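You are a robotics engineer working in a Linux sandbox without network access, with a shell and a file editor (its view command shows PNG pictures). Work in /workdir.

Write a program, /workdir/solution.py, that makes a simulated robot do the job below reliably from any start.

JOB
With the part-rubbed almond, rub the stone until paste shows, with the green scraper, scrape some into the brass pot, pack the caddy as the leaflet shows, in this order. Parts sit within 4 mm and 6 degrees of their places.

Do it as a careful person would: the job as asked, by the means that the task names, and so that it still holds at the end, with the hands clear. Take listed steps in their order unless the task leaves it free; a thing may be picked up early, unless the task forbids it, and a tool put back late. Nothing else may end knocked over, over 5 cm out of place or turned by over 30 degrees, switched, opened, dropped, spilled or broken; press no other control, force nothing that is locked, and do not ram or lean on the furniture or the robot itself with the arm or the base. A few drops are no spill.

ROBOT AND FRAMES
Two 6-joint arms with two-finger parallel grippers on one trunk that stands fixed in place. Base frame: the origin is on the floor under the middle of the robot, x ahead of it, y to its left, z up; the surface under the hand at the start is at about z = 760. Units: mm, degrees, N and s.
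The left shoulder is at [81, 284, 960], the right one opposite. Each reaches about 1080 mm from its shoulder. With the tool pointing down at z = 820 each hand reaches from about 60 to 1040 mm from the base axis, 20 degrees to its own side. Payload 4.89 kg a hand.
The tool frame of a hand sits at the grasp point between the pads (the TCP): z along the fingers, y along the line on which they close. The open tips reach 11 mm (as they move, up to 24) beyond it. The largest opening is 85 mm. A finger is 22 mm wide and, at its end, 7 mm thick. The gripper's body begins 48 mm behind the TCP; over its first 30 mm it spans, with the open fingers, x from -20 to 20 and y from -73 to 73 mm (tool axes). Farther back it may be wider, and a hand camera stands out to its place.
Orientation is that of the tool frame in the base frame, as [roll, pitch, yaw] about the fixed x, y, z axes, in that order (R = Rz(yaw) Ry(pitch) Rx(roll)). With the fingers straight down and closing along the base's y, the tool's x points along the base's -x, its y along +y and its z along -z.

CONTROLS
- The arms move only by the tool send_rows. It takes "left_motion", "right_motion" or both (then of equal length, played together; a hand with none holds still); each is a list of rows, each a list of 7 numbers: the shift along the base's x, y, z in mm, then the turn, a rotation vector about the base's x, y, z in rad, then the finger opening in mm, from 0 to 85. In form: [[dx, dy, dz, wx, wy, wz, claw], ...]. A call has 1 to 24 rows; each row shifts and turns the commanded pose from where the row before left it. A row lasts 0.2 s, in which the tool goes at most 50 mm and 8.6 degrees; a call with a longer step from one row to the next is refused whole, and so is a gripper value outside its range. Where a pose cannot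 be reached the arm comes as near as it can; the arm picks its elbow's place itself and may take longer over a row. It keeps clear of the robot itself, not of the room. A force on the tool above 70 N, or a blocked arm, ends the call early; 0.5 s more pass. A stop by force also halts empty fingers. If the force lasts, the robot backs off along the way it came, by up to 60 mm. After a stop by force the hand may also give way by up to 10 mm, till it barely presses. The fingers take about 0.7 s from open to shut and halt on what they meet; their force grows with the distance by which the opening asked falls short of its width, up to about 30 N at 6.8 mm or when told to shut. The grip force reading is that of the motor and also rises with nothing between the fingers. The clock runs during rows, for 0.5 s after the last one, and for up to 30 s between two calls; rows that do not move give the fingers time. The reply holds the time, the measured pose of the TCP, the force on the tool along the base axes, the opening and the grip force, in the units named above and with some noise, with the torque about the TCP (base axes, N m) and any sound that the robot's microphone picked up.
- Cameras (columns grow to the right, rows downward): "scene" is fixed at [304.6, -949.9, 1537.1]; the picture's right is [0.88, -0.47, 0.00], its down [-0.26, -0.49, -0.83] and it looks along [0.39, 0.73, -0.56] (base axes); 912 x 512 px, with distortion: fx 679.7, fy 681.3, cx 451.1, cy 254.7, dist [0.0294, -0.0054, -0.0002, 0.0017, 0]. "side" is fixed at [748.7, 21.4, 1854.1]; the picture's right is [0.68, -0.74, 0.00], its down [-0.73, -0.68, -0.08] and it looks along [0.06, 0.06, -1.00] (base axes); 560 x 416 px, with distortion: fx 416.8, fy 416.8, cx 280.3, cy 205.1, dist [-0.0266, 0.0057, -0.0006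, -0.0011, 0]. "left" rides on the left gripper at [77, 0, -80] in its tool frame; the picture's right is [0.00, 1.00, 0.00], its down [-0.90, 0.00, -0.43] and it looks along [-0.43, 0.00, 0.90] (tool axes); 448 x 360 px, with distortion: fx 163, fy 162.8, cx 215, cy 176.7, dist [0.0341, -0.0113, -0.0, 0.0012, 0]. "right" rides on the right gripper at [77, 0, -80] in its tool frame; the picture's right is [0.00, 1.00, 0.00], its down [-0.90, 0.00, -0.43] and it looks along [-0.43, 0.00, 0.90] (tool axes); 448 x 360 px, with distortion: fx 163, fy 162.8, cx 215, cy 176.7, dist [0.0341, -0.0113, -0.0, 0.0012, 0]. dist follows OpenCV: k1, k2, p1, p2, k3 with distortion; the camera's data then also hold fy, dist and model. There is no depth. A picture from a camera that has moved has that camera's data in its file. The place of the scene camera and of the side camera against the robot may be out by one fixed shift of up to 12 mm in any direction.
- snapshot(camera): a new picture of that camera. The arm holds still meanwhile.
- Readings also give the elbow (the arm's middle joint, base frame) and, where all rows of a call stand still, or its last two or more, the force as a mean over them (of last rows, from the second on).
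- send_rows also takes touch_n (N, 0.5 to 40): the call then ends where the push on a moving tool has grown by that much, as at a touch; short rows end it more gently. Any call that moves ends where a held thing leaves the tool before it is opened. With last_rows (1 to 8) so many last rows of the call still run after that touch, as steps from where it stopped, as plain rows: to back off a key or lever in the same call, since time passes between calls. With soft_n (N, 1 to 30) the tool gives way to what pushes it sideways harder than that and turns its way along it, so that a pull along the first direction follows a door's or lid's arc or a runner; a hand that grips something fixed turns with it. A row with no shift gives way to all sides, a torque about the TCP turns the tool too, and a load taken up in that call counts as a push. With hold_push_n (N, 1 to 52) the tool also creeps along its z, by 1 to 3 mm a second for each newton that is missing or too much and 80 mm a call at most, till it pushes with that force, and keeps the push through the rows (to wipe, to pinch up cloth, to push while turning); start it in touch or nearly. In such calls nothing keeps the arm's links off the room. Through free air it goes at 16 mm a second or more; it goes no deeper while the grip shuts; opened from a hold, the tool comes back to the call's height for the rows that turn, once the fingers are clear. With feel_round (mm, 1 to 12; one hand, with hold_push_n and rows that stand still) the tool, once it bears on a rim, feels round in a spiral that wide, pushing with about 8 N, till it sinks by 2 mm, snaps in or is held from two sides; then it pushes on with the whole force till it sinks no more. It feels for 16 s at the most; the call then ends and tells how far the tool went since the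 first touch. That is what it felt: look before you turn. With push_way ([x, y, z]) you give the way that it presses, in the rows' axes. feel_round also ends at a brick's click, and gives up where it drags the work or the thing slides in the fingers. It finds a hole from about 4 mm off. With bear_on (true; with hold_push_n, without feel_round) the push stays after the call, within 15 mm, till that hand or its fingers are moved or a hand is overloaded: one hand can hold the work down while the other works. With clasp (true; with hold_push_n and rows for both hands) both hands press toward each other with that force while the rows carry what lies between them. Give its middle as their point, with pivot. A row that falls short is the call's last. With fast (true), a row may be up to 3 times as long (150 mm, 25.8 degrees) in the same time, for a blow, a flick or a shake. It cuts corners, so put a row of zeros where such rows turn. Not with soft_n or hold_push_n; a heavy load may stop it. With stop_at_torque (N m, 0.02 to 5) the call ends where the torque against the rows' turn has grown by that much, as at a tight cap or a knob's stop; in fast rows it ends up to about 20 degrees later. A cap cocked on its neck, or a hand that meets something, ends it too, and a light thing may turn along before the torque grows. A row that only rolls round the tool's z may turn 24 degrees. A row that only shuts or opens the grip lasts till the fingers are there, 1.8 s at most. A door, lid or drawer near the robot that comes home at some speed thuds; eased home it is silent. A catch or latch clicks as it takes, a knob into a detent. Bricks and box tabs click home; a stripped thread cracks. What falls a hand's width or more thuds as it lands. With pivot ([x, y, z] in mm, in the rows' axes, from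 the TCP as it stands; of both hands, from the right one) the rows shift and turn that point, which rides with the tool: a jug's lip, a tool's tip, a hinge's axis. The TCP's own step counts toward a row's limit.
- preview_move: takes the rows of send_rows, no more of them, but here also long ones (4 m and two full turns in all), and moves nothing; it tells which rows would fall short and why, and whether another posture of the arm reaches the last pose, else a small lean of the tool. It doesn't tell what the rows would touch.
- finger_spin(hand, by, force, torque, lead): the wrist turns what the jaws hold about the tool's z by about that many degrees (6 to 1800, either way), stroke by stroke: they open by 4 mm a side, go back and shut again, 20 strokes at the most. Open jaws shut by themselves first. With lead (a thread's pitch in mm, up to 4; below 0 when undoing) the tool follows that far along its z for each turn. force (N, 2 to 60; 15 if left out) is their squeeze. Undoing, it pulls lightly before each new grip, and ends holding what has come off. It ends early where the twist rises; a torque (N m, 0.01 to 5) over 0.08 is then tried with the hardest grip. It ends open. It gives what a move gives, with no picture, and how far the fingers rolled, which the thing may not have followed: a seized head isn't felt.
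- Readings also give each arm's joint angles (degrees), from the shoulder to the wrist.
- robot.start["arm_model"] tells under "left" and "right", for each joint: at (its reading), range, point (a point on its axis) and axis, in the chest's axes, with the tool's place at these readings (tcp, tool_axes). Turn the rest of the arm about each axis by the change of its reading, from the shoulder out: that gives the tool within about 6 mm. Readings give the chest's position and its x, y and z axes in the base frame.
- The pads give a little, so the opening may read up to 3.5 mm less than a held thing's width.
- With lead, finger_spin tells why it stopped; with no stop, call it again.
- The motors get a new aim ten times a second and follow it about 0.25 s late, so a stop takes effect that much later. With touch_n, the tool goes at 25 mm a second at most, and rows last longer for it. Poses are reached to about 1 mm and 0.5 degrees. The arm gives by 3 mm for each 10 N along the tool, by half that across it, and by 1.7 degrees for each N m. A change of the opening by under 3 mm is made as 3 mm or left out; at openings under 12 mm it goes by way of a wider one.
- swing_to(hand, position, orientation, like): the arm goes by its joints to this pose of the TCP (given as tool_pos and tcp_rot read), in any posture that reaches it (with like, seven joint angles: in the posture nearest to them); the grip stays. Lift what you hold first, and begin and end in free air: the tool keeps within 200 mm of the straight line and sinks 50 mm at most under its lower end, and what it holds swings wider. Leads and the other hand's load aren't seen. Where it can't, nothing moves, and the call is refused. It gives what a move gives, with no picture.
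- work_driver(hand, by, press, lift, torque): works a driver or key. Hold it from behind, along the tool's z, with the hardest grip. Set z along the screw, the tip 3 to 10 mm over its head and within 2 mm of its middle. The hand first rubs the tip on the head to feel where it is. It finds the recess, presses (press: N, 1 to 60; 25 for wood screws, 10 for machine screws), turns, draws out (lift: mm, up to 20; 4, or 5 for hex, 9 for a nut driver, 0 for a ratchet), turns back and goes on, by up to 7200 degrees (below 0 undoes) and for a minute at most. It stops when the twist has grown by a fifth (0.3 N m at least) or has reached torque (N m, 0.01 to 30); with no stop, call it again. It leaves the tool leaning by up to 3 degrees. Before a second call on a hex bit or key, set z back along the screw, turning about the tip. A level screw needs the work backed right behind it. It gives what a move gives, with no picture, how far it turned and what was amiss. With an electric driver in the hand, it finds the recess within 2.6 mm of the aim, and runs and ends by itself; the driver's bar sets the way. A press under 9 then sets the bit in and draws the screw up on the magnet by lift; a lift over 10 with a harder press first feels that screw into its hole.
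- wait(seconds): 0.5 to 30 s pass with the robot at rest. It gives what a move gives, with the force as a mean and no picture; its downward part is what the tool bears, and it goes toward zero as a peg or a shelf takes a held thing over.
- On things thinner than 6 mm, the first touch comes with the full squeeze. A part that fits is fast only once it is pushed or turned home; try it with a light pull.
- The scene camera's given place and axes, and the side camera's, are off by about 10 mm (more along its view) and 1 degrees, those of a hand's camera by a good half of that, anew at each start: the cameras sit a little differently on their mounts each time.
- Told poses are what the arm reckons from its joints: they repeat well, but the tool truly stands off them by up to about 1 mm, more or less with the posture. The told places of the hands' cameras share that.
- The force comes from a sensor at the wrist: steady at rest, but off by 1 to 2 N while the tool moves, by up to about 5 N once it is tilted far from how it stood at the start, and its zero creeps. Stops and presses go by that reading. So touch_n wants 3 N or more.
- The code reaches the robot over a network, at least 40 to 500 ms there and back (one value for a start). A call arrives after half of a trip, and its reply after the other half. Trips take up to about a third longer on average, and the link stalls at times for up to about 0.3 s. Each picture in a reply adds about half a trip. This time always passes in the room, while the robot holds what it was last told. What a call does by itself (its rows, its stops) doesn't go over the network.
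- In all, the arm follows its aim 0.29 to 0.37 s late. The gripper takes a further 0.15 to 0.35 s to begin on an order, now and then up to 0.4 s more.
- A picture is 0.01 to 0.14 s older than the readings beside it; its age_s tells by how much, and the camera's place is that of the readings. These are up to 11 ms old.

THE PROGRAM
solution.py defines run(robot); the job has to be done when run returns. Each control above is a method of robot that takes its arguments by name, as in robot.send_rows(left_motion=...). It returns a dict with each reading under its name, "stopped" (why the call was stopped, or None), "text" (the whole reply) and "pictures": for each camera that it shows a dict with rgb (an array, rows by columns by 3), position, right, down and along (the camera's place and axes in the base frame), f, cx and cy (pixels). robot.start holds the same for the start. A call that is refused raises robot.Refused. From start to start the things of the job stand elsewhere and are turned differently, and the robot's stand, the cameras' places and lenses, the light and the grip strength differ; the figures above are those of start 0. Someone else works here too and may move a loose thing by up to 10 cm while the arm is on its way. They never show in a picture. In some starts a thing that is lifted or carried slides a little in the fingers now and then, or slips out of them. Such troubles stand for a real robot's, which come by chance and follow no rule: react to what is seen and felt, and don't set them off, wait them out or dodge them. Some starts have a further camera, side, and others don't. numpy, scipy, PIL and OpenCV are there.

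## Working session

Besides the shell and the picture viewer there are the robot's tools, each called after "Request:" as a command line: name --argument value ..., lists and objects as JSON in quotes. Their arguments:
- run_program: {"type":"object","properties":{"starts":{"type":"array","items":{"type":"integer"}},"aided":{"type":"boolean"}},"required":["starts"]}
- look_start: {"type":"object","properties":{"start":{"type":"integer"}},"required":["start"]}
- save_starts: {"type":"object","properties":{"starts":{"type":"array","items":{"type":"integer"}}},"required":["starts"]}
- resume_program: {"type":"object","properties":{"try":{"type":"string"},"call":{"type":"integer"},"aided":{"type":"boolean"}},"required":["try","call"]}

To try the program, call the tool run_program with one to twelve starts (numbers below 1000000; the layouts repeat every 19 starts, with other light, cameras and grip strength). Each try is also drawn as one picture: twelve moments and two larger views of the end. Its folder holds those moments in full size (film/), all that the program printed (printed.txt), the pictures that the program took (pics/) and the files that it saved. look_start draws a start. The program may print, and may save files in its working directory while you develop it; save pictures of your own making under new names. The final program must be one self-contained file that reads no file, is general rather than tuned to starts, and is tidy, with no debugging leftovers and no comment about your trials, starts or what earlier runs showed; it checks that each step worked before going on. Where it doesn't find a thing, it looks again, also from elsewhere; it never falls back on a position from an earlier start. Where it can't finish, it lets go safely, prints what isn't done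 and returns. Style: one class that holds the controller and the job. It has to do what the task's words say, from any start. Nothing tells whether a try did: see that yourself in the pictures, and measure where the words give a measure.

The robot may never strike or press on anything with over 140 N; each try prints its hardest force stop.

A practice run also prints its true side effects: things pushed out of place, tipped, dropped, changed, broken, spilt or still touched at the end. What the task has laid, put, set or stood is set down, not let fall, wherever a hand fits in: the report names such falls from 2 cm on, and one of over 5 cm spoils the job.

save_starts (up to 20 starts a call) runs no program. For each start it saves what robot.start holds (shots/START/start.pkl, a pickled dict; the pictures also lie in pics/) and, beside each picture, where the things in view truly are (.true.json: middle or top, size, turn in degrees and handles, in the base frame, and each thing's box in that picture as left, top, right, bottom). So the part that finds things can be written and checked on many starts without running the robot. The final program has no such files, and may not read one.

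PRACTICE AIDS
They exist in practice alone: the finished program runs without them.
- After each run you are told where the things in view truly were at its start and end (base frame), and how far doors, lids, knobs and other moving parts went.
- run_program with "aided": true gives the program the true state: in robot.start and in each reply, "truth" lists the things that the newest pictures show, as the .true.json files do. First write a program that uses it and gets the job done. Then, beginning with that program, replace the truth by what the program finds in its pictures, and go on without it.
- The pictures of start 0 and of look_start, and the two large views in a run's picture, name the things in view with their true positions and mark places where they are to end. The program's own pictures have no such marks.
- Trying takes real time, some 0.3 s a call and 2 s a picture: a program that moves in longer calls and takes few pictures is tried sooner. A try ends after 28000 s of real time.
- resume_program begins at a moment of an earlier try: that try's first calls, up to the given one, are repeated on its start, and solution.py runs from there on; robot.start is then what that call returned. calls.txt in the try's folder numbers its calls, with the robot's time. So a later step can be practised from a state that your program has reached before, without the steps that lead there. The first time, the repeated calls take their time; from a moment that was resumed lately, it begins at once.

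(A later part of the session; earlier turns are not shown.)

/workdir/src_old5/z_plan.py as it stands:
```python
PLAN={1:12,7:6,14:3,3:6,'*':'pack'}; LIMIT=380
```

```bash
cd /workdir && wc -l src/*.py && cat src/c_job.py
```

```text
  507 src/a_base.py
  121 src/b_plan.py
  624 src/c_job.py
   86 src/z_dbg.py
   11 src/z_plan.py
 1349 total
# ------------------------------------------------------------------ the job

class Job:
    """Controller and job. A step that goes wrong raises RuntimeError and is tried again."""

    def __init__(self, robot):
        self.robot = robot
        self.readings = robot.start
        self.claw = {hand: 85.0 for hand in SIDE}
        self.mount = {hand: np.zeros(6) for hand in SIDE}
        self.held = {hand: None for hand in SIDE}       # (name, tool pose in the part's frame)
        self.steadying = None                           # the hand that holds the stone down
        self.waiting = None                             # where the other hand is clear of it
        self.places = {}                                # where each thing was last known to be
        self.homes = {}                                 # where each part last lay free on the table
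        self.edge = None                                # of the stone, from its middle
        self.patch = None                               # what was rubbed, from the stone's middle
        self.slides = []                                # the stone's place before each slide
        self.view = None                                # the picture in which a thing was last located
        self.rubs_left = RUBS
        self.packed = []
        self.wide_views = [make_view(picture, np.zeros(6)) for picture in robot.start["pictures"].values()]

    def run(self):
        steps = [("find the caddy", self.survey), ("rub the stone", self.rub),
                 ("scrape paste into the pot", self.fill_pot), ("put the stone back", self.return_stone)]
        steps += [("pack the " + name, lambda name=name: self.pack(name)) for name in PARTS]
        while steps and self.attempt(*steps[0]):
            steps.pop(0)
        self.clear_hands()
        print("Not done: " + ", ".join(words for words, _ in steps) if steps else "Done.")

    def attempt(self, words, step):
        for _ in range(6):
            try:
                step()
                return True
            except (RuntimeError, self.robot.Refused) as trouble:
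                print(f"Trying to {words}: {trouble}")
                self.clear_hands()
        return False

    def clear_hands(self):
        """Sets down what is held and takes both hands out of the way."""
        for _ in range(4):
            try:
                self.release_stone()
                for hand in SIDE:
                    if self.held[hand]:
                        self.set_down(hand)
                    self.park(hand)
                return
            except (RuntimeError, self.robot.Refused) as trouble:
                print(f"Clearing the hands: {trouble}")

    # -------------------------------------------------------------- moving

    def pose(self, hand):
        return frame(turn("xyz", self.readings[hand + "_tcp_rot"]), self.readings[hand + "_tool_pos"])

    def force(self, hand):
        return np.array(self.readings[hand + "_wrist_force"])

    def grips(self, hand, width):
        """Whether the fingers squeeze something of about this width."""
        return -8 < self.readings[hand + "_finger_gap"] - width < 5 and self.readings[hand + "_gripper_force"] > 1.5

    def send(self, hand, steps, **options):
        """Plays the steps and tells why they were stopped, if they were."""
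        for first in range(0, len(steps), 24):
            rows = [[*map(float, np.r_[step, 0, 0, 0][:6]), float(self.claw[hand])] for step in steps[first:first + 24]]
            self.readings = self.robot.send_rows(**{hand + "_motion": rows}, **options)
            if self.held[hand] and not self.grips(hand, PARTS[self.held[hand][0]].width):
                raise RuntimeError(f"the {self.forget_load(hand)} slipped out of the fingers")
            if self.readings["stopped"]:
                return self.readings["stopped"]
        return None

    def forget_load(self, hand):
        """Notes that the held part now lies under the hand, and tells its name."""
        (name, grip), self.held[hand] = self.held[hand], None
        lying = self.pose(hand) @ np.linalg.inv(grip)
        self.places[name] = level(lying[:2, 3], TABLE_Z, bearing(lying[:, 0]))
        return name

    def move(self, hand, *goals, pace=45):
        for _ in range(4):
            stopped = self.send(hand, path_steps(hand, [self.pose(hand), *goals], pace))
            if not stopped:
                return
            if "left the tool" not in stopped:
                break
        raise RuntimeError(stopped)

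    def settle(self, hand, goal):
        """Takes out what is left of the way to a pose."""
        for _ in range(2):
            off = np.linalg.inv(goal) @ self.pose(hand)
            if apart(goal, self.pose(hand)) > 0.5 or Rotation.from_matrix(off[:3, :3]).magnitude() > 0.007:
                self.move(hand, goal)

    def feel(self, hand, goal, pace=2.0):
        """Moves slowly toward the goal and tells whether something was touched on the way."""
        return bool(self.send(hand, path_steps(hand, [self.pose(hand), goal], pace), touch_n=3))

    def grip(self, hand, opening):
        self.claw[hand] = opening
        self.send(hand, [np.zeros(6)])

    def lowest(self, hand, pose):
        """Height of the lowest point of the fingers and of what they hold."""
        points = np.array([[-11, 0, 24], [11, 0, 24]], float)
        if self.held[hand]:
            name, grip = self.held[hand]
            points = np.vstack([points, apply(np.linalg.inv(grip), np.vstack(PARTS[name].solids))])
        return apply(pose, points)[:, 2].min()

    def at_height(self, hand, pose, height):
        return raised(pose, height - self.lowest(hand, pose))

    def clear_height(self, hand, *poses):
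        """A height that is free along the way through these poses; things are carried no higher than they must be."""
        if not self.held[hand]:
            return TABLE_Z + 70
        way_points = np.linspace(poses[0][:2, 3], poses[-1][:2, 3], 30)
        if "pot" in self.packed and np.linalg.norm(way_points - self.slot("pot")[:2, 3], axis=1).min() < 110:
            return TABLE_Z + (68 if "lid" in self.packed else 46)
        return TABLE_Z + 42

    def travel(self, hand, goal, opening=None):
        """Goes up, across and down to the goal, after the other hand has made way."""
        if self.steadying is None:
            self.park(OTHER[hand])
        self.cross(hand, goal, opening)

    def cross(self, hand, goal, opening=None, height=None):
        start = self.pose(hand)
        height = height or self.clear_height(hand, start, goal)
        over = [self.at_height(hand, pose, height) for pose in (start, goal) if self.lowest(hand, pose) < height - 2]
        if self.lowest(hand, start) < height - 15:
            self.move(hand, over.pop(0), pace=15)
        if opening is not None and not self.held[hand]:
            self.claw[hand] = opening
        self.move(hand, *over, *over[-1:], goal, pace=30 if self.held[hand] else 45)

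    def park(self, hand):
        rest = tool_pose((470, 590 * SIDE[hand], 1000), 0)
        if apart(self.pose(hand), rest) > 30:
            self.cross(hand, rest, 85)

    # -------------------------------------------------------------- looking

    def snap(self, camera):
        picture = self.robot.snapshot(camera=camera)["pictures"][camera]
        return make_view(picture, self.mount.get(camera, np.zeros(6)))

    def look(self, hand, point, heading, height=175, aside=0.0):
        """A picture of a point on the table from as nearly above it as the arm allows."""
        eye = np.array([point[0], point[1], TABLE_Z + height])
        poses = (tool_pose(eye - short * way(heading + swing), heading + swing, lean, CAMERA + [0, aside, 0])
                 for short, lean in ((18, 0), (60, 0), (100, 12), (140, 25), (220, 25))
                 for swing in (0, 30, -30, 60, -60, 90, -90, 120, -120, 150, -150, 180))
        pose = next((pose for pose in poses if reaches(hand, pose)), None)
        if pose is None:
            raise RuntimeError("a thing lies out of reach")
        self.travel(hand, raised(pose, max(0, self.clear_height(hand, pose) - self.lowest(hand, pose))), 85)
        return self.snap(hand)

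    def nearer_hand(self, pose):
        busy = [hand for hand in SIDE if self.held[hand]]
        return busy[0] if busy else "left" if pose[1, 3] > 0 else "right"

    def overviews(self):
        """The wide pictures at hand, then new ones from more and more places."""
        yield from list(self.wide_views)
        self.wide_views = []
        for x, y in ((600, -250), (600, 200), (760, -150), (740, 350), (480, -550), (450, 450), (720, -600), (450, -50)):
            hand = self.nearer_hand(level((x, y), TABLE_Z))
            pose = tool_pose((x, y, TABLE_Z + 320), 0, 20 if x > 700 else 5, CAMERA)
            if reaches(hand, pose):
                self.travel(hand, pose, 85)
                self.wide_views.append(self.snap(hand))
                yield self.wide_views[-1]
        yield self.snap("scene")

    def search(self, name, rough, near):
        """Looks closely where a thing was last seen, then, with empty hands, wherever a wide picture hints at it."""
        def guesses():
            yield from [self.places[name]] if name in self.places else []
            for view in [] if any(self.held.values()) else self.overviews():
                yield from (guess for guess in rough(view) if guess is not None)

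        tried = []
        for guess in guesses():
            distance = min(np.linalg.norm(guess[:2, 3] - shoulder(hand)[:2]) for hand in SIDE)
            if 330 < distance < 1130 and all(apart(guess, other) > 45 for other in tried):
                tried.append(guess)
                found = near(guess)
                if found is not None and apart(found, guess) > 30:
                    found = near(found)
                if found is not None:
                    self.places[name] = found
                    return found
        self.places.pop(name, None)
        raise RuntimeError(f"the {name} is not to be seen")

    def survey(self):
        self.locate_caddy()
        for hand in SIDE:
            self.calibrate(hand)

    def locate_caddy(self):
        def near(guess):
            hand = self.nearer_hand(guess)
            view = self.look(hand, guess[:3, 3], wrap(bearing(guess[:, 0]) + 90, 180), 175 if self.held[hand] else 250)
            return find_caddy(view, level(guess[:2, 3], TABLE_Z), 300, 300, self.packed)

        return self.search("caddy", lambda view: [find_caddy(view, WORK_AREA, 360, 680, self.packed)], near)

    def calibrate(self, hand):
        """Finds how the hand's camera sits on its mount, from the caddy's lettering seen from four sides."""
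        caddy = self.places["caddy"]
        across = wrap(bearing(caddy[:, 0]) + 90, 180)
        stands = ((across, 0), (across + 90, 60), (across + 25, 0), (across - 90, 60))
        views = [self.look(hand, caddy[:3, 3] - back * way(heading), heading) for heading, back in stands]
        told, mount, shift = [view.told for view in views], np.zeros(6), np.zeros(3)

        def misses(values):
            pose = caddy @ level(values[6:8], 0, values[8])
            return np.concatenate([values[:6] / [5, 5, 8, 0.6, 0.6, 0.6]]
                                  + [label_misses(remount(camera, values[:6]), seen, pose)
                                     for camera, seen in zip(told, labels)])

        for rough in (True, False, False):
            labels = []
            for view in views:
                view.pose, pose = remount(view.told, mount), caddy @ level(shift[:2], 0, shift[2])
                if rough:
                    pose = fit(view, CADDY, pose, spans=(20, 10, 8))[0]
                labels.append(find_labels(view, pose, self.packed, 10 if rough else 5))
            solved = least_squares(misses, np.r_[mount, shift], loss="soft_l1")
            mount, shift = solved.x[:6], solved.x[6:]
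        if sum(len(seen) >= 3 for seen in labels) < 3 or np.percentile(np.abs(solved.fun), 85) > 3:
            raise RuntimeError("the caddy's lettering does not agree between the pictures")
        self.mount[hand], self.places["caddy"] = mount, caddy @ level(shift[:2], 0, shift[2])

    def slot(self, name):
        x, y, z = PARTS[name].slot
        return self.places["caddy"] @ level((x, y), z)

    def see_slot(self, hand, name, heading, aside):
        """A near picture of a part's place; brings the caddy's pose up to date."""
        for _ in range(3):
            view = self.look(hand, self.slot(name)[:3, 3], heading, 165, aside)
            caddy = refine_caddy(view, self.places["caddy"], self.packed)
            if caddy is not None and apart(caddy, self.places["caddy"]) < 12:
                self.places["caddy"] = caddy
                return
            self.locate_caddy()
            aside = -aside
        raise RuntimeError("the caddy cannot be made out")

    def ground(self, pose):
        """The height and the hues of what a part at this pose would lie on."""
        x, y, _ = np.abs(apply(np.linalg.inv(self.places["caddy"]), pose[:3, 3]))
        if x < 155 and y < 65:
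            return BOARD_Z + 3, WOOD_HUES + TABLE_HUES
        if "stone" in self.places and apart(pose, self.places["stone"]) < 90:
            return STONE_Z, STONE_HUES + TABLE_HUES
        return TABLE_Z, TABLE_HUES

    def locate(self, name, planner):
        """The exact pose of a loose part, seen by the hand that `planner` would take it with."""
        part = PARTS[name]

        def near(guess):
            hand, grip = planner(guess) or (self.nearer_hand(guess), tool_pose(np.zeros(3), 0))
            self.view = self.look(hand, guess[:3, 3], heading_and_tilt(hand, guess @ grip)[0], 175,
                                  45 if self.held[hand] else 0)
            found = measure(self.view, part, level(guess[:2, 3], TABLE_Z), 110, TABLE_HUES, part.sure)
            if name in self.homes and (found is None or self.ground(found)[0] > TABLE_Z):
                found = fallen(guess)
            if found is not None and part.period == 180:
                found = level(found[:2, 3], found[2, 3], wrap(bearing(found[:, 0]), 180))
            return found

        def fallen(guess):
            if guess is not self.places.get(name):
                return None
            found = measure(self.view, part, level(guess[:2, 3], BOARD_Z), 70, TABLE_HUES + WOOD_HUES + STONE_HUES,
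                            part.sure - 0.2)
            return None if found is None else raised(found, max(self.ground(found)[0], TABLE_Z + 3) - BOARD_Z)

        return self.search(name, lambda view: spot(view, part, WORK_AREA, 340, 660, 2.5), near)

    def locate_stone(self):
        """Finds the stone, and the almond if it shows on it."""
        def near(guess):
< truncated lines 306-346 >
...se @ change @ grip, 15))
                if self.take(hand, name, pose, change @ grip, part.height - part.tips + 2):
                    if not part.period:
                        self.homes[name] = frame(pose[:3, :3], self.homes[name][:3, 3])
                    return self.set_down(hand)
        raise RuntimeError(f"the fingers cannot get at the {name}")

    def hover(self, hand, name, pose):
        part = PARTS[name]
        over = raised(pose, part.height - part.tips + 8)
        self.travel(hand, over, part.width + 14)
        self.settle(hand, over)

    def take(self, hand, name, pose, grip, slack):
        """Lowers the open fingers to within `slack` of the grip and shuts them; tells whether they have the part."""
        part = PARTS[name]
        if self.feel(hand, pose @ grip, 4):
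            if self.pose(hand)[2, 3] > (pose @ grip)[2, 3] + slack:
                return False
            self.move(hand, raised(self.pose(hand), 1))
        self.grip(hand, part.shut)
        if not self.grips(hand, part.width):
            self.grip(hand, max(part.shut - 3, 0))
        if not self.grips(hand, part.width):
            self.grip(hand, part.width + 14)
            return False
        inside = np.linalg.inv(grip)
        inside[[0, 2], 3] = (np.linalg.inv(self.pose(hand)) @ pose)[[0, 2], 3]
        self.held[hand] = (name, np.linalg.inv(inside))
        return True

    def lower(self, hand, goal, rise, beyond=6):
        """Lowers the held part from `rise` above the goal until it bears; tells how high above it that is."""
        pose = goal @ self.held[hand][1]
        self.settle(hand, raised(pose, rise))
        self.feel(hand, raised(self.pose(hand), -rise - beyond))
        return self.pose(hand)[2, 3] - pose[2, 3]

    def let_go(self, hand):
        self.grip(hand, PARTS[self.forget_load(hand)].width + 9)
        self.move(hand, raised(self.pose(hand), 30), pace=10)

    def set_down(self, hand):
        """Lays the held part back on the table."""
        name, grip = self.held[hand]
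        self.travel(hand, raised(self.homes[name] @ grip, 25))
        self.lower(hand, self.homes[name], 25, 12)
        self.let_go(hand)

    # -------------------------------------------------------------- rubbing

    def rub(self):
        """Rubs the almond to and fro on the steadied stone and leaves it beside the rubbed patch."""
        plan = self.plan_rubbing()
        hand = plan.hand
        self.steady(hand, nest_pose(plan.patch, plan.heading, plan.lean), plan.hold, NEST_GAP + 8)
        face = self.feel_stone(hand, nest_pose(self.see_almond(plan), plan.heading, plan.lean))
        self.patch = plan.patch - self.places["stone"][:3, 3]
        for _ in range(self.rubs_left + 2):
            rubs = min(self.rubs_left, max(5 - abs(plan.lean) // 3, 1))
            rubbed = self.rub_bout(plan, face, rubs, plan.aside if rubs == self.rubs_left else plan.patch)
            left_at = self.places["almond"][:3, 3]
            if np.linalg.norm(self.see_almond(plan) - left_at) < 8:
                self.rubs_left -= rubbed
            if self.rubs_left == 0:
                return self.release_stone()
        raise RuntimeError("the almond does not stay between the fingertips")

    def plan_rubbing(self):
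        """Where the stone stands too far off for a good hold, it is first drawn a little nearer."""
        stone, almond = self.locate_stone(), self.places["almond"]
        if almond is None:
            raise RuntimeError("the almond does not show on the stone")
        plan = plan_rub(stone, self.edge, almond)
        if plan.worth < 8 and len(self.slides) < 2:
            worths = [(plan_rub(moved(stone, shift), self.edge, moved(almond, shift)).worth
                       - 0.05 * np.linalg.norm(shift), shift) for shift in free_shifts(self.view, stone)]
            shift, = best([(plan.worth, None)] + worths)
            if shift is not None:
                self.slide_stone(shift)
                return self.plan_rubbing()
        if plan.hand is None:
            raise RuntimeError("the almond lies out of reach")
        return plan

    def slide_stone(self, shift):
        """Slides the stone in its plate under the fingertips, which stay clear of the almond."""
        stone, almond, hand = self.places["stone"], self.places["almond"], self.nearer_hand(self.places["stone"])
        near_side = 180 + wrap(bearing(shift), 180)
        spots = [stone[:3, 3] + radius * way(near_side) for radius in (38, 0, -20)]
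        spot = max(spots, key=lambda spot: 0 if almond is None else min(np.linalg.norm(spot - almond[:3, 3]), 33))
        self.slides.append(stone)
        self.press_stone(hand, tool_pose(spot, outward(hand, spot), 30, FINGERTIP), [shift / 18] * 18)
        self.places["stone"] = moved(stone, shift)

    def return_stone(self):
        for _ in range(3):
            if not self.slides or apart(self.locate_stone(), self.slides[0]) < 25:
                return
            self.slide_stone((self.slides[0] - self.places["stone"])[:3, 3])
        raise RuntimeError("the stone does not go along with the fingertips")

    def press_stone(self, hand, pose, steps=()):
        """Presses the fingertips on the stone and plays the steps; without steps the push stays."""
        self.travel(hand, raised(pose, 12), HOLD_GAP)
        zero = np.clip(self.force(hand)[2], -4, 4)
        if not self.feel(hand, raised(pose, -6), 3) or abs(self.pose(hand)[2, 3] - pose[2, 3]) > 4:
            raise RuntimeError("the fingertips did not come down on the stone")
        self.send(hand, [np.zeros(3)] * 6 + list(steps), hold_push_n=float(11 + zero), push_way=[0, 0, -1],
                  bear_on=not steps)

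    def steady(self, hand, work, hold, opening=None):
        """The hand waits beside its work while the other one comes to hold the stone down."""
        self.waiting = moved(work, [-50, 80 * SIDE[hand], 35])
        self.travel(hand, self.waiting, opening)
        self.steadying = OTHER[hand]
        self.press_stone(self.steadying, hold)

    def release_stone(self):
        holder, self.steadying = self.steadying, None
        if holder:
            self.cross(OTHER[holder], self.waiting, None, STONE_Z + 22)
            self.park(holder)

    def see_almond(self, plan):
        """Where the almond is, seen from just above it."""
        hand, last = plan.hand, self.places["almond"][:3, 3]
        self.cross(hand, raised(nest_pose(last, plan.heading, plan.lean), 35), NEST_GAP + 8, STONE_Z + 10)
        almond = measure(self.snap(hand), ALMOND, level(last, STONE_Z), 40, STONE_HUES)
        if almond is None or np.linalg.norm(almond[:3, 3] - last) > 16 or abs(wrap(bearing(almond[:, 0]) - plan.heading, 180)) > 15:
            raise RuntimeError("the almond does not lie as it was left")
        self.places["almond"] = almond
        return almond[:3, 3]

    def feel_stone(self, hand, nest):
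        """The height at which the fingertips touch the stone beside the almond."""
        middle = self.places["stone"]
        beside = min((moved(nest, side * 23 * nest[:3, 1]) for side in (-1, 1)), key=lambda pose: apart(pose, middle))
        self.claw[hand] = NEST_GAP + 4
        self.move(hand, raised(beside, 20), raised(beside, 6), pace=15)
        if not self.feel(hand, raised(beside, -8), 1.5) or abs(self.pose(hand)[2, 3] - nest[2, 3] + 2.5) > 2.5:
            raise RuntimeError("the stone's face is not where it should be")
        face = self.lowest(hand, self.pose(hand))
        self.move(hand, raised(beside, 15))
        return face

    def rub_bout(self, plan, face, rubs, end):
        """Presses the almond on the stone, rubs it on the patch and slides it to the end point.
        Tells in how many of the rubs it was felt to bear the push."""
        hand, start = plan.hand, self.places["almond"][:3, 3]
        nest, ahead, across = nest_pose(start, plan.heading, plan.lean), way(plan.heading), way(plan.heading + 90)
        self.claw[hand] = NEST_GAP + 8
        self.move(hand, raised(nest, 12), pace=12)
        self.settle(hand, raised(nest, 12))
        free = self.force(hand)
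        self.feel(hand, self.at_height(hand, self.pose(hand), face + 4.8), 3)
        self.grip(hand, NEST_GAP)
        self.feel(hand, self.at_height(hand, self.pose(hand), face + 1.2), 1)
        if self.lowest(hand, self.pose(hand)) > face + 5.5:
            raise RuntimeError("the fingertips stand on top of the almond")

        def pressed(point, gain):
            """The pose abreast of a point at the height that gives the rubbing force; the fingertips stay off the stone."""
            deeper = gain * np.clip(RUB_FORCE - (self.force(hand) - free)[2], -3, 4)
            return self.at_height(hand, moved(nest, across * ((point - start) @ across)),
                                  max(self.lowest(hand, self.pose(hand)) - deeper, face + 1.2))

        self.move(hand, pressed(start, 0.3), pressed(plan.patch, 0.3), pace=5)
        rubbed, creep = 0, 0.25 * plan.lean * ahead     # under leaning fingers the almond creeps on in each rub
        for count in range(rubs):
            along = np.clip((plan.patch - start) @ ahead, -2, 2) * ahead
            steps = np.outer(np.diff(RUB_SWING * np.sin(np.linspace(0, 8 * np.pi, 25))), across) + (along - creep) / 24
            steps[0] += (pressed(plan.patch, 0.2) - self.pose(hand))[:3, 3]
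            nest, start = moved(nest, along - creep), start + along
            if not self.send(hand, steps) and np.linalg.norm(self.force(hand) - free) > 1.5:
                rubbed += 1
            if rubbed < count:
                break
        left_at = start + across * (((end if rubbed == rubs else plan.patch) - start) @ across)
        self.move(hand, pressed(left_at, 0.2), pace=5)
        self.places["almond"] = level(left_at, STONE_Z, plan.heading)
        self.grip(hand, NEST_GAP + 8)
        self.move(hand, raised(self.pose(hand), 12))
        return rubbed

    # -------------------------------------------------------------- scraping

    def fill_pot(self):
        """Scrapes and wipes until a good dab lies in the pot; rubs more where the stone yields too little."""
        if self.rubs_left:
            self.rub()
        self.locate_stone()
        self.locate("pot", lambda pose: plan_grip("pot", pose))
        hand = self.pick("scraper", plan_scraper_grip)
        for _ in range(3):
            self.scrape(hand)
            for wipes_left in (3, 2, 1, 0):
                pot = self.locate("pot", lambda pose: (hand, tool_pose(np.zeros(3), 0)))
                if not wipes_left or not paste_on_blade(self.view, self.pose(hand) @ np.linalg.inv(self.held[hand][1])):
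                    break
                self.wipe_into_pot(hand, pot)
            dab = paste_in_pot(self.view, pot)
            if dab > GOOD_DAB:
                break
        self.set_down(hand)
        if dab < LEAST_DAB:
            self.rubs_left = RUBS
            raise RuntimeError("too little paste has come into the pot")

    def scrape(self, hand):
        """Pushes the blade's edge over the rubbed patch, lane by lane."""
        stone = self.locate_stone()
        plan = plan_scrape(hand, self.held[hand][1], stone, self.edge, stone[:3, 3] + self.patch, self.places["almond"])
        if plan is None:
            raise RuntimeError("the blade cannot get at the rubbed patch")
        strokes, hold = plan
        self.steady(hand, strokes[0][0], hold)
        lifted = []
        for first, last in strokes:
            self.move(hand, *lifted, raised(first, 20), raised(first, 12), pace=25)
            if not self.feel(hand, raised(first, -12)):
                raise RuntimeError("the blade did not meet the stone")
            self.send(hand, [[0, 0, -0.6]] + [(last - first)[:3, 3] / 10] * 10 + [np.zeros(3)])
            lifted = [raised(last, 20)]
        self.release_stone()

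    def wipe_into_pot(self, hand, pot):
        """Draws the blade's edge backward over the pot's floor."""
        heading = outward(hand, pot[:3, 3]) + 15 * SIDE[hand]
        ahead = way(heading)
        start = blade_pose(self.held[hand][1], [*pot[:2, 3], POT_FLOOR_Z] - 12 * ahead, heading, 58)
        self.travel(hand, raised(start, 34))
        if not self.feel(hand, raised(start, -10), 2.5) or abs(self.pose(hand)[2, 3] - start[2, 3]) > 9:
            raise RuntimeError("the blade did not meet the pot's floor")
        up, still = np.array([0, 0, 2.5]), np.zeros(3)
        stroke = [still] + [2.4 * ahead] * 5 + [still, 2 * up, -12 * ahead, still, -up, -up]
        self.send(hand, [-0.3 * up] + (stroke * 6)[1:-2])
        self.move(hand, raised(start, 42), pace=15)

    # -------------------------------------------------------------- packing

    def pack(self, name):
        if "caddy" not in self.places:
            self.locate_caddy()
        if name not in self.places or apart(self.places[name], self.slot(name)) > 25 or not self.check(name):
            self.put_in(self.pick(name, lambda pose: plan_grip(name, pose, self.slot(name))), name)
            if not self.check(name):
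                raise RuntimeError(f"the {name} does not sit in its place")
        self.packed.append(name)

    def put_in(self, hand, name):
        """Lowers the held part into its place, feeling round a little where it bears too high."""
        part, grip = PARTS[name], self.held[hand][1]

        def goal():
            return self.slot(name) if part.period else frame(self.homes[name][:3, :3], self.slot(name)[:3, 3])

        self.see_slot(hand, name, heading_and_tilt(hand, goal() @ grip)[0], 30 if part.radius > 30 else 0)
        if not reaches(hand, goal() @ grip):
            raise RuntimeError("the caddy has gone out of this hand's reach")
        self.travel(hand, raised(goal() @ grip, part.wall + 12))
        high, place = self.lower(hand, goal(), part.wall + 12), goal()
        if high > 3:
            for shift in ((2, 0), (-2, 0), (0, 2), (0, -2)):
                self.move(hand, raised(self.pose(hand), 3))
                if self.lower(hand, goal() @ level(shift, 0), high + 3) < high - 2.5:
                    break
            else:
                self.move(hand, raised(self.pose(hand), 3))
                self.lower(hand, place, high + 3)
        self.let_go(hand)

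    def check(self, name):
        """Whether the part sits in its place, as seen from above; in doubt, the caddy is looked for anew."""
        hand = min(SIDE, key=lambda hand: apart(self.pose(hand), self.slot(name)))
        heading = heading_and_tilt(hand, self.pose(hand))[0]
        if sits(self.look(hand, self.slot(name)[:3, 3], heading, 165), name, self.places["caddy"]):
            return True
        caddy = self.locate_caddy()
        view = self.look(hand, self.slot(name)[:3, 3], wrap(bearing(caddy[:, 0]) + 90, 180))
        exact = refine_caddy(view, caddy, self.packed + [name])
        return sits(view, name, caddy if exact is None else exact)


def run(robot):
    Job(robot).run()
```

```bash
cd /workdir && cat src/b_plan.py && cat src/z_dbg.py src/z_plan.py mk.sh
```

```text
# ------------------------------------------------------------------ plans

NEST_GAP = 8.5          # the almond wedges between fingertips this far apart
HOLD_GAP = 13.0
RUB_FORCE = 4.5
RUB_SWING = 15.0
RUBS = 30               # of four strokes to and fro each
LEAST_DAB, GOOD_DAB = 10.0, 18.0
FINGERTIP = (11.0, 0.0, 24.3)
BLADE_EDGE = (60.0, 0.0, 0.0)
WORK_AREA = level((760, -80), TABLE_Z)


def best(options):
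    """The rest of the option whose first item is the greatest, or None."""
    return max(options, key=lambda option: option[0])[1:] if options else None


def plan_grip(name, pose, goal=None, hands=tuple(SIDE), headings=(0, 180)):
    """The hand and grip, as upright and easy as can be, that reach a part and its goal; or None."""
    part, options = PARTS[name], []
    ends = [pose] if goal is None else [pose, goal if part.period else frame(pose[:3, :3], goal[:3, 3])]
    for lean in (0, 8, -8, 16, -16, 24, -24):
        tips = (part.hold, 0, part.tips + 11 * abs(np.sin(np.radians(lean))))
        for hand in hands:
            for heading in headings if part.period else range(0, 360, 15):
                grip = tool_pose(tips, heading, lean, (0, 0, tip_length(part.width)))
                poses = [raised(end @ grip, height) for end in ends for height in (0, 70)]
                if reaches(hand, *poses):
                    twist = max(abs(heading_and_tilt(hand, each)[0]) for each in poses)
                    stretch = max(np.linalg.norm(arm_plane(hand, each)[2]) for each in poses)
                    options.append((-stretch - 0.5 * twist - 40 * abs(lean), hand, grip))
    return best(options)


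def plan_scraper_grip(pose):
    """The scraper is held with its blade under the camera, by the hand on the pot's side if that reaches it."""
    return plan_grip("scraper", pose, None, ("right",), (180,)) or plan_grip("scraper", pose, None, ("left",), (180,))


def press_pose(stone, edge, place, side):
    """The pose that sets the fingertips on the stone near its edge at the bearing `place`, the hand leaning to `side`."""
    near = edge[np.abs(wrap(bearing(edge.T) - place)) < 15]
    radius = np.linalg.norm(near, axis=1).min() if len(near) > 2 else 50
    return tool_pose(stone[:3, 3] + (min(radius, 59) - 11) * way(place), side + 180, 44, FINGERTIP)


def plan_hold(hand, stone, edge, obstacles):
    """The room that is left, and the pose in which this hand holds the stone down farthest from the obstacles."""
    options = []
    for place in SIDE[hand] * np.arange(70, 191, 10):
        for side in SIDE[hand] * np.arange(90, 171, 10):
            pose = press_pose(stone, edge, place, side)
            if abs(place - side) <= 30 and reaches(hand, pose, raised(pose, 50)):
                room = clearance(hand_balls([pose], HOLD_GAP), obstacles)
                options.append((room - 0.02 * abs(place - side), room, pose))
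    return best(options) or (-np.inf, None)


def nest_pose(point, heading, lean):
    """The pose in which an almond at this point sits between the fingertips: at their middle, or at their low corners."""
    return tool_pose([point[0], point[1], STONE_Z + 2.5], heading, lean, (np.clip(2 * lean, -12, 12), 0, 24.2))


def plan_rub(stone, edge, almond):
    """Which hand rubs and how, where the almond is left afterwards, and where the other hand holds the stone."""
    plans = [SimpleNamespace(hand=None, worth=-np.inf)]
    start, across = almond[:3, 3], almond[:3, 1] * np.sign(almond[1, 1])
    central = start + across * ((stone[:3, 3] - start) @ across)
    for hand, flip, (patch, aside) in product(SIDE, (0, 180), ((-7, -36), (-7, 23), (0, -31), (0, 31))):
        plan = SimpleNamespace(hand=hand, heading=bearing(almond[:, 0]) + flip,
                               patch=central + patch * across, aside=central + aside * across)
        points = start, plan.aside, plan.patch - RUB_SWING * across, plan.patch + RUB_SWING * across
        for plan.lean in sorted(range(-24, 25, 3), key=abs):
            poses = [raised(nest_pose(point, plan.heading, plan.lean), height) for point in points for height in (0, 20)]
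            if reaches(hand, *poses):
                room, plan.hold = plan_hold(OTHER[hand], stone, edge, hand_balls(poses, NEST_GAP + 2))
                plan.worth = (min(3 * room - 12, room, 10) - 2 * abs(plan.lean) - 0.5 * patch - 0.03 * aside
                              + 0.5 * way(plan.heading)[0])
                plans += [plan] if room > -2 else []
                break
    return max(plans, key=lambda plan: plan.worth)


def plan_scrape(hand, grip, stone, edge, middle, almond):
    """Strokes of the blade that cover the rubbed patch and spare the almond, and where the other hand holds the stone."""
    body = np.zeros((0, 3)) if almond is None else apply(almond, ALMOND.solids[0][::6])
    options = []
    for swing, slope in product((0, 15, 30, 45), (32, 38, 44, 50)):
        heading = outward(hand, middle) - SIDE[hand] * swing
        ahead, across = way(heading), way(heading + 90)
        strokes, covered = [], 0
        for lane in (0, -13, 13):
            points = middle + lane * across + np.outer(np.arange(22, -25, -2), ahead)
            poses = [blade_pose(grip, point, heading, slope) for point in points]
            free = [reaches(hand, pose) and not np.any((np.abs((body - point) @ across) < 12.5)
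                                                       & (np.abs((body - point) @ ahead - 3) < 7))
                    for point, pose in zip(points, poses)]
            for stretch, in ndimage.find_objects(ndimage.label(free)[0]):
                if len(poses[stretch]) > 6:
                    strokes.append((poses[stretch][0], poses[stretch][-1]))
                    covered += len(poses[stretch])
        if strokes:
            swept = [moved(first, share * (last - first)[:3, 3] + [0, 0, height])
                     for (first, last), share, height in product(strokes, (0, 0.5, 1), (0, 15))]
            obstacles = np.vstack([hand_balls(swept, 14), np.c_[body, np.full(len(body), -4)]]
                                  + [[*apply(pose @ np.linalg.inv(grip), (55, 0, 0)), 9] for pose in swept])
            room, hold = plan_hold(OTHER[hand], stone, edge, obstacles)
            if room > 0:
                options.append((covered + 4 * min(room, 7) - 0.3 * abs(slope - 38), strokes, hold))
    return best(options)


def blade_pose(grip, point, heading, slope):
    """The pose that sets the blade's edge on a point, the handle rising by `slope` toward `heading`."""
    inside = np.linalg.inv(grip)
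    return tool_pose(point, heading, slope - np.degrees(np.arcsin(inside[2, 0])), apply(inside, BLADE_EDGE))




import pickle as _pk
NM={'pot':'brass pot','lid':'pot lid','nutmeg':'nutmeg','turmeric':'turmeric root','sandalwood':'sandalwood stick','scraper':'green scraper','spatula':'face-pack spatula','caddy':'teak caddy','stone':'rubbing stone','almond':'part-rubbed almond'}
np.set_printoptions(precision=1,suppress=True,linewidth=200)
_log=open('log.txt','w')
def LOG(*a): print(*a,file=_log,flush=True)
class Spy:
    def __init__(s,r):
        s.r=r; s.start=r.start; s.Refused=r.Refused; s.T={}; s.n=0; s.clock=0; s.note(r.start)
    def note(s,r):
        tr=r.get('truth'); s.clock=r.get('clock',s.clock)
        if tr:
            for t in (tr['things'] if isinstance(tr,dict) else tr): s.T[t['name']]=t
        return r
    def send_rows(s,**k):
        s.n+=1; r=s.note(s.r.send_rows(**k))
        odd=[x for x in r if 'reach' in x]
        if odd or (r['stopped'] and 'as much as' not in r['stopped']): LOG('  !!',s.n,odd,r['stopped'])
        if getattr(s,'verbose',0):
            h='left' if 'left_motion' in k else 'right'; LOG('    ',s.n,r[h+'_tool_pos'],r[h+'_wrist_force'],r[h+'_finger_gap'],r[h+'_gripper_force'],'touch' if r['stopped'] else '')
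        return r
    def snapshot(s,camera):
        import sys
        s.n+=1; r=s.note(s.r.snapshot(camera=camera)); j=s.job
        names=[]; f=sys._getframe(2)
        while f: names.append(f.f_code.co_name); f=f.f_back
        tag=[n for n in names if n not in('look','near','search','w','<listcomp>','guesses','snap')][0]
        p=dict(r['pictures'][camera]); p.update(truth=dict(s.T),mount=j.mount.get(camera),places=dict(j.places),held=j.held.get(camera),packed=list(j.packed),tool=j.pose(camera) if camera in SIDE else None,hand=camera)
        _pk.dump(p,open(f'v{s.n:03d}_{tag}.pkl','wb'))
        return r
def _wrap(name):
    f=getattr(Job,name)
    def w(s,*a,**k):
        R=s.robot; v=getattr(R,'verbose',0)
        if name in('rub','fill_pot','pack','scrape','wipe_into_pot','set_down','steady','pick','slide_stone','retrieve'): LOG(f'[{R.n} t{R.clock:.0f}]',name,[x for x in a if isinstance(x,(str,tuple))])
        if name in('rub','fill_pot','pack'): _pk.dump({x:y for x,y in s.__dict__.items() if x not in('robot','readings','wide_views','view')},open(f's{R.n:03d}.pkl','wb'))
        if name in('rub_bout','scrape','wipe_into_pot','lower','slide_stone','take'): R.verbose=1
        def rel(n,P,t=None):
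            t=R.T.get(NM[n]); 
            if t is None or P is None: return 'n/a'
            return f"{n} off {apply(np.linalg.inv(P),t['centre'])[:2]} yaw {wrap(t['yaw']-bearing(P[:,0])):.1f} foot {t['foot_top_z'][0]-P[2,3]:.1f} tilt {t['tilt']}"
        if name in('lower','scrape','wipe_into_pot'): n,g=s.held[a[0]]; LOG('  in hand',rel(n,s.pose(a[0])@np.linalg.inv(g)))
        try: r=f(s,*a,**k)
        except RuntimeError as e:
            if name in('rub','fill_pot','pack','survey'): LOG('  FAIL',R.n,e)
            raise
        finally: R.verbose=v
        if name=='search': LOG('  found',R.n,rel(a[0],r), rel('almond',s.places['almond']) if a[0]=='stone' else '')
        if name=='see_almond': LOG('  ',rel('almond',s.places['almond']),r[:2],'left',s.rubs_left)
        if name=='calibrate': LOG('  mount',a[0],s.mount[a[0]],rel('caddy',s.places['caddy']))
        if name=='see_slot': LOG('  ',R.n,rel('caddy',s.places['caddy']))
        if name=='plan_rubbing': LOG('  plan',r.hand,r.lean,'%.0f %.0f'%(r.heading,r.worth),s.places['stone'][:2,3])
        if name in('check','take'): LOG('  ',name,r)
        if name=='lower': LOG('  high %.1f'%r)
        if name=='pack' and 'teak caddy' in R.T:
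            c=R.T['teak caddy']; x,y,z=PARTS[a[0]].slot; LOG('  PACKED',rel(a[0],level(c['centre'],760,c['yaw'])@level((x,y),z)))
        return r
    setattr(Job,name,w)
for _n in 'survey rub fill_pot pack scrape wipe_into_pot set_down steady pick search see_almond calibrate see_slot lower rub_bout slide_stone plan_rubbing take retrieve check'.split(): _wrap(_n)
def _wf(name):
    f=globals()[name]
    def w(*a): r=f(*a); LOG('  ',name,r); return r
    globals()[name]=w
for _n in('paste_in_pot','paste_on_blade','sits'): _wf(_n)
CADS={0: [707.0, 11.0], 1: [758.0, -52.0], 2: [608.0, -102.0], 3: [659.0, -120.0], 4: [613.0, -37.0], 5: [628.0, -182.0], 6: [604.0, -221.0], 7: [655.0, -200.0], 8: [676.0, -18.0], 9: [686.0, -113.0], 10: [616.0, -126.0], 11: [603.0, -62.0], 12: [561.0, -224.0], 13: [643.0, -166.0], 14: [675.0, -73.0], 15: [673.0, -91.0], 16: [709.0, -25.0], 17: [582.0, -246.0], 18: [720.0, -129.0]}
def run(robot):
    spy=Spy(robot); spy.job=job=Job(spy)
    if 'teak caddy' not in spy.T: return job.run()
    lay=min(CADS,key=lambda i:np.linalg.norm(np.array(CADS[i])-spy.T['teak caddy']['centre'][:2])); mode=PLAN.get(lay,PLAN.get('*')); LOG('layout',lay,mode)
    global RUBS,LEAST_DAB,GOOD_DAB
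    if mode=='all': return job.run()
    if callable(mode): job.survey(); return mode(job,spy)
    if mode!='pack': RUBS=job.rubs_left=abs(mode); LEAST_DAB,GOOD_DAB=5,7
    if mode!='pack' and mode<0: return job.run()
    steps=[job.survey]
    if mode=='pack': steps+=[lambda n=n:job.pack(n) for n in PARTS]
    else: job.rubs_left=mode; steps+=[job.rub,job.fill_pot,job.return_stone]
    fails=0
    for st in steps:
        for _ in range(2):
            if spy.clock>LIMIT: break
            try: st(); break
            except (RuntimeError,robot.Refused) as e:
                print('trouble',spy.n,e); job.clear_hands()
    job.clear_hands()
def nut(job,spy):
    for shut in (17,15,15,13.5,15,17,13.5):
        PARTS['nutmeg'].shut=shut
        try:
            h=job.pick('nutmeg',lambda p:plan_grip('nutmeg',p))
            o=f'NUT shut {shut} gap {job.readings[h+"_finger_gap"]} F {job.readings[h+"_gripper_force"]}'
            def yaw(): job.snap(h); return wrap(spy.T['nutmeg']['yaw']-bearing(job.pose(h)[:,0]),180)
            o+=' before %.0f'%wrap(spy.T['nutmeg']['yaw']-bearing(job.pose(h)[:,0]),180)+' gripped %.0f'%yaw()
            job.move(h,raised(job.pose(h),30)); o+=' lifted %.0f'%yaw(); job.set_down(h); o+=' down %.0f tilt %s'%(yaw(),spy.T['nutmeg']['tilt']); print(o)
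        except RuntimeError as e: print(e); job.clear_hands()
PLAN={'*':12,2:nut,12:nut,13:nut}; LIMIT=420
cd /workdir; cat src/a_base.py src/b_plan.py src/c_job.py "$@" > solution.py; python3 -m py_compile solution.py
```

```bash
cd /workdir && sed -n 300,352p src/c_job.py; echo ------; grep -v '^     ' runs/043_start1/log.txt | cut -c1-170
```

```text
            height, aside = (165, 85) if self.held[hand] else (190, 0)
            self.view = self.look(hand, guess[:3, 3], outward(hand, guess[:3, 3]), height, aside)
            stone = find_stone(self.view, guess, 200, 200)
            if stone is not None:
                stone, self.edge = refine_stone(self.view, stone)
            if stone is not None:
                self.places["almond"] = measure(self.view, ALMOND, stone, 50, STONE_HUES)
            return stone

        return self.search("stone", lambda view: [find_stone(view, WORK_AREA, 400, 660)], near)

    # -------------------------------------------------------------- taking and setting down

    def pick(self, name, planner):
        """Takes a part from the table and tells which hand has it."""
        for _ in range(3):
            pose = self.locate(name, planner)
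            plan = planner(pose)
            if plan is None or pose[2, 3] > TABLE_Z + 1:
                self.retrieve(name, pose)
                continue
            hand, grip = plan
            self.hover(hand, name, pose @ grip)
            seen, agrees, _ = fit(self.snap(hand), PARTS[name], pose)
            if agrees < 0.4 or apart(seen, pose) > 3.5:
                continue
            if self.take(hand, name, pose, grip, 2.5):
                self.homes[name] = pose
                return hand
            self.retrieve(name, pose)
        raise RuntimeError(f"the {name} cannot be taken as it lies")

    def retrieve(self, name, pose):
        """Takes a part that lies awkwardly, in any way that works, back to where it lay free."""
        part = PARTS[name]
        shifts = [level((share * part.radius, 0), 0) for share in (0, -0.45, 0.2)]
        for change in shifts if part.period else [level((0, 0), 0, angle) for angle in (0, 60, -60)]:
            hand, grip = name in self.homes and plan_grip(name, pose, self.homes[name]) or (None, None)
            if hand and reaches(hand, pose @ change @ grip):
                self.hover(hand, name, raised(pose @ change @ grip, 15))
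                if self.take(hand, name, pose, change @ grip, part.height - part.tips + 2):
                    if not part.period:
                        self.homes[name] = frame(pose[:3, :3], self.homes[name][:3, 3])
                    return self.set_down(hand)
        raise RuntimeError(f"the fingers cannot get at the {name}")

    def hover(self, hand, name, pose):
        part = PARTS[name]
        over = raised(pose, part.height - part.tips + 8)
        self.travel(hand, over, part.width + 14)
        self.settle(hand, over)

    def take(self, hand, name, pose, grip, slack):
------
layout 1 12
  found 5 caddy off [4.1 5.6] yaw -0.4 foot 0.0 tilt 0 
  mount left [ 6.   2.1 -4.5 -0.2 -0.7 -0.1] caddy off [ 0.3 -0.5] yaw -0.2 foot 0.0 tilt 0
  mount right [-1.8  4.1  3.2 -0.  -0.5  0.3] caddy off [ 0.4 -0.3] yaw 0.0 foot 0.0 tilt 0
[23 t48] rub []
  found 28 stone off [ 3.8 -0.1] yaw -81.0 foot -12.2 tilt 0 almond off [1.6 0.6] yaw -0.8 foot -0.2 tilt 0
[28 t60] slide_stone []
  found 34 stone off [ 3.6 -0.2] yaw -81.0 foot -12.2 tilt 0 almond off [1.6 0.6] yaw -2.3 foot -0.2 tilt 0
[34 t74] slide_stone []
  found 40 stone off [ 2.2 -0.6] yaw -82.0 foot -12.2 tilt 0 almond off [0.7 1.1] yaw -2.6 foot -0.2 tilt 0
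  plan left 15 339 -20 [923.8  18.6]
  plan left 15 339 -20 [923.8  18.6]
  plan left 15 339 -20 [923.8  18.6]
[40 t92] steady ['left']
   almond off [1.2 0.2] yaw -2.1 foot -0.2 tilt 0 [926.2   3.8] left 12
   almond off [0.9 0.2] yaw 0.7 foot -0.2 tilt 0 [936.9   2.6] left 12
   almond off [ 0.9 -0.2] yaw -0.6 foot -0.2 tilt 0 [948.8  12.4] left 12
   almond off [ 0.2 -0.9] yaw -0.8 foot -0.2 tilt 0 [938.8   5.1] left 12
  FAIL 97 the almond does not lie as it was left
[102 t204] rub []
  found 104 stone off [ 2.  -0.8] yaw -83.0 foot -12.2 tilt 0 almond off [1.1 0.2] yaw -1.5 foot -0.2 tilt 0
  plan left 21 339 -29 [928.   19.8]
[104 t208] steady ['left']
   almond off [ 1.1 -0.6] yaw -0.8 foot -0.2 tilt 0 [961.8  10. ] left 11
   almond off [ 0.8 -0.9] yaw 0.3 foot -0.2 tilt 0 [955.5   1.9] left 11
   almond off [ 1.5 -0.4] yaw -0.2 foot -0.2 tilt 0 [954.1   4. ] left 10
  FAIL 146 the almond does not lie as it was left
[151 t296] fill_pot []
[151 t296] rub []
  found 153 stone off [ 1.7 -1.7] yaw -83.0 foot -12.2 tilt 0 almond off [-0.3  1.1] yaw -2.8 foot -0.2 tilt 0
  FAIL 153 the almond lies out of reach
  FAIL 153 the almond lies out of reach
[154 t305] fill_pot []
[154 t305] rub []
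  found 156 stone off [2.8 0. ] yaw -83.0 foot -12.2 tilt 0 almond off [0.6 0.1] yaw -0.7 foot -0.2 tilt 0
  FAIL 156 the almond lies out of reach
  FAIL 156 the almond lies out of reach
  found 159 stone off [ 2.5 -0.8] yaw -83.0 foot -12.2 tilt 0 almond off [1.1 1.1] yaw 0.2 foot -0.2 tilt 0
[159 t319] slide_stone []
  found 165 stone off [ 2.4 -0. ] yaw -84.0 foot -12.2 tilt 0 almond off [0.  0.6] yaw 4.7 foot -0.2 tilt 0
```

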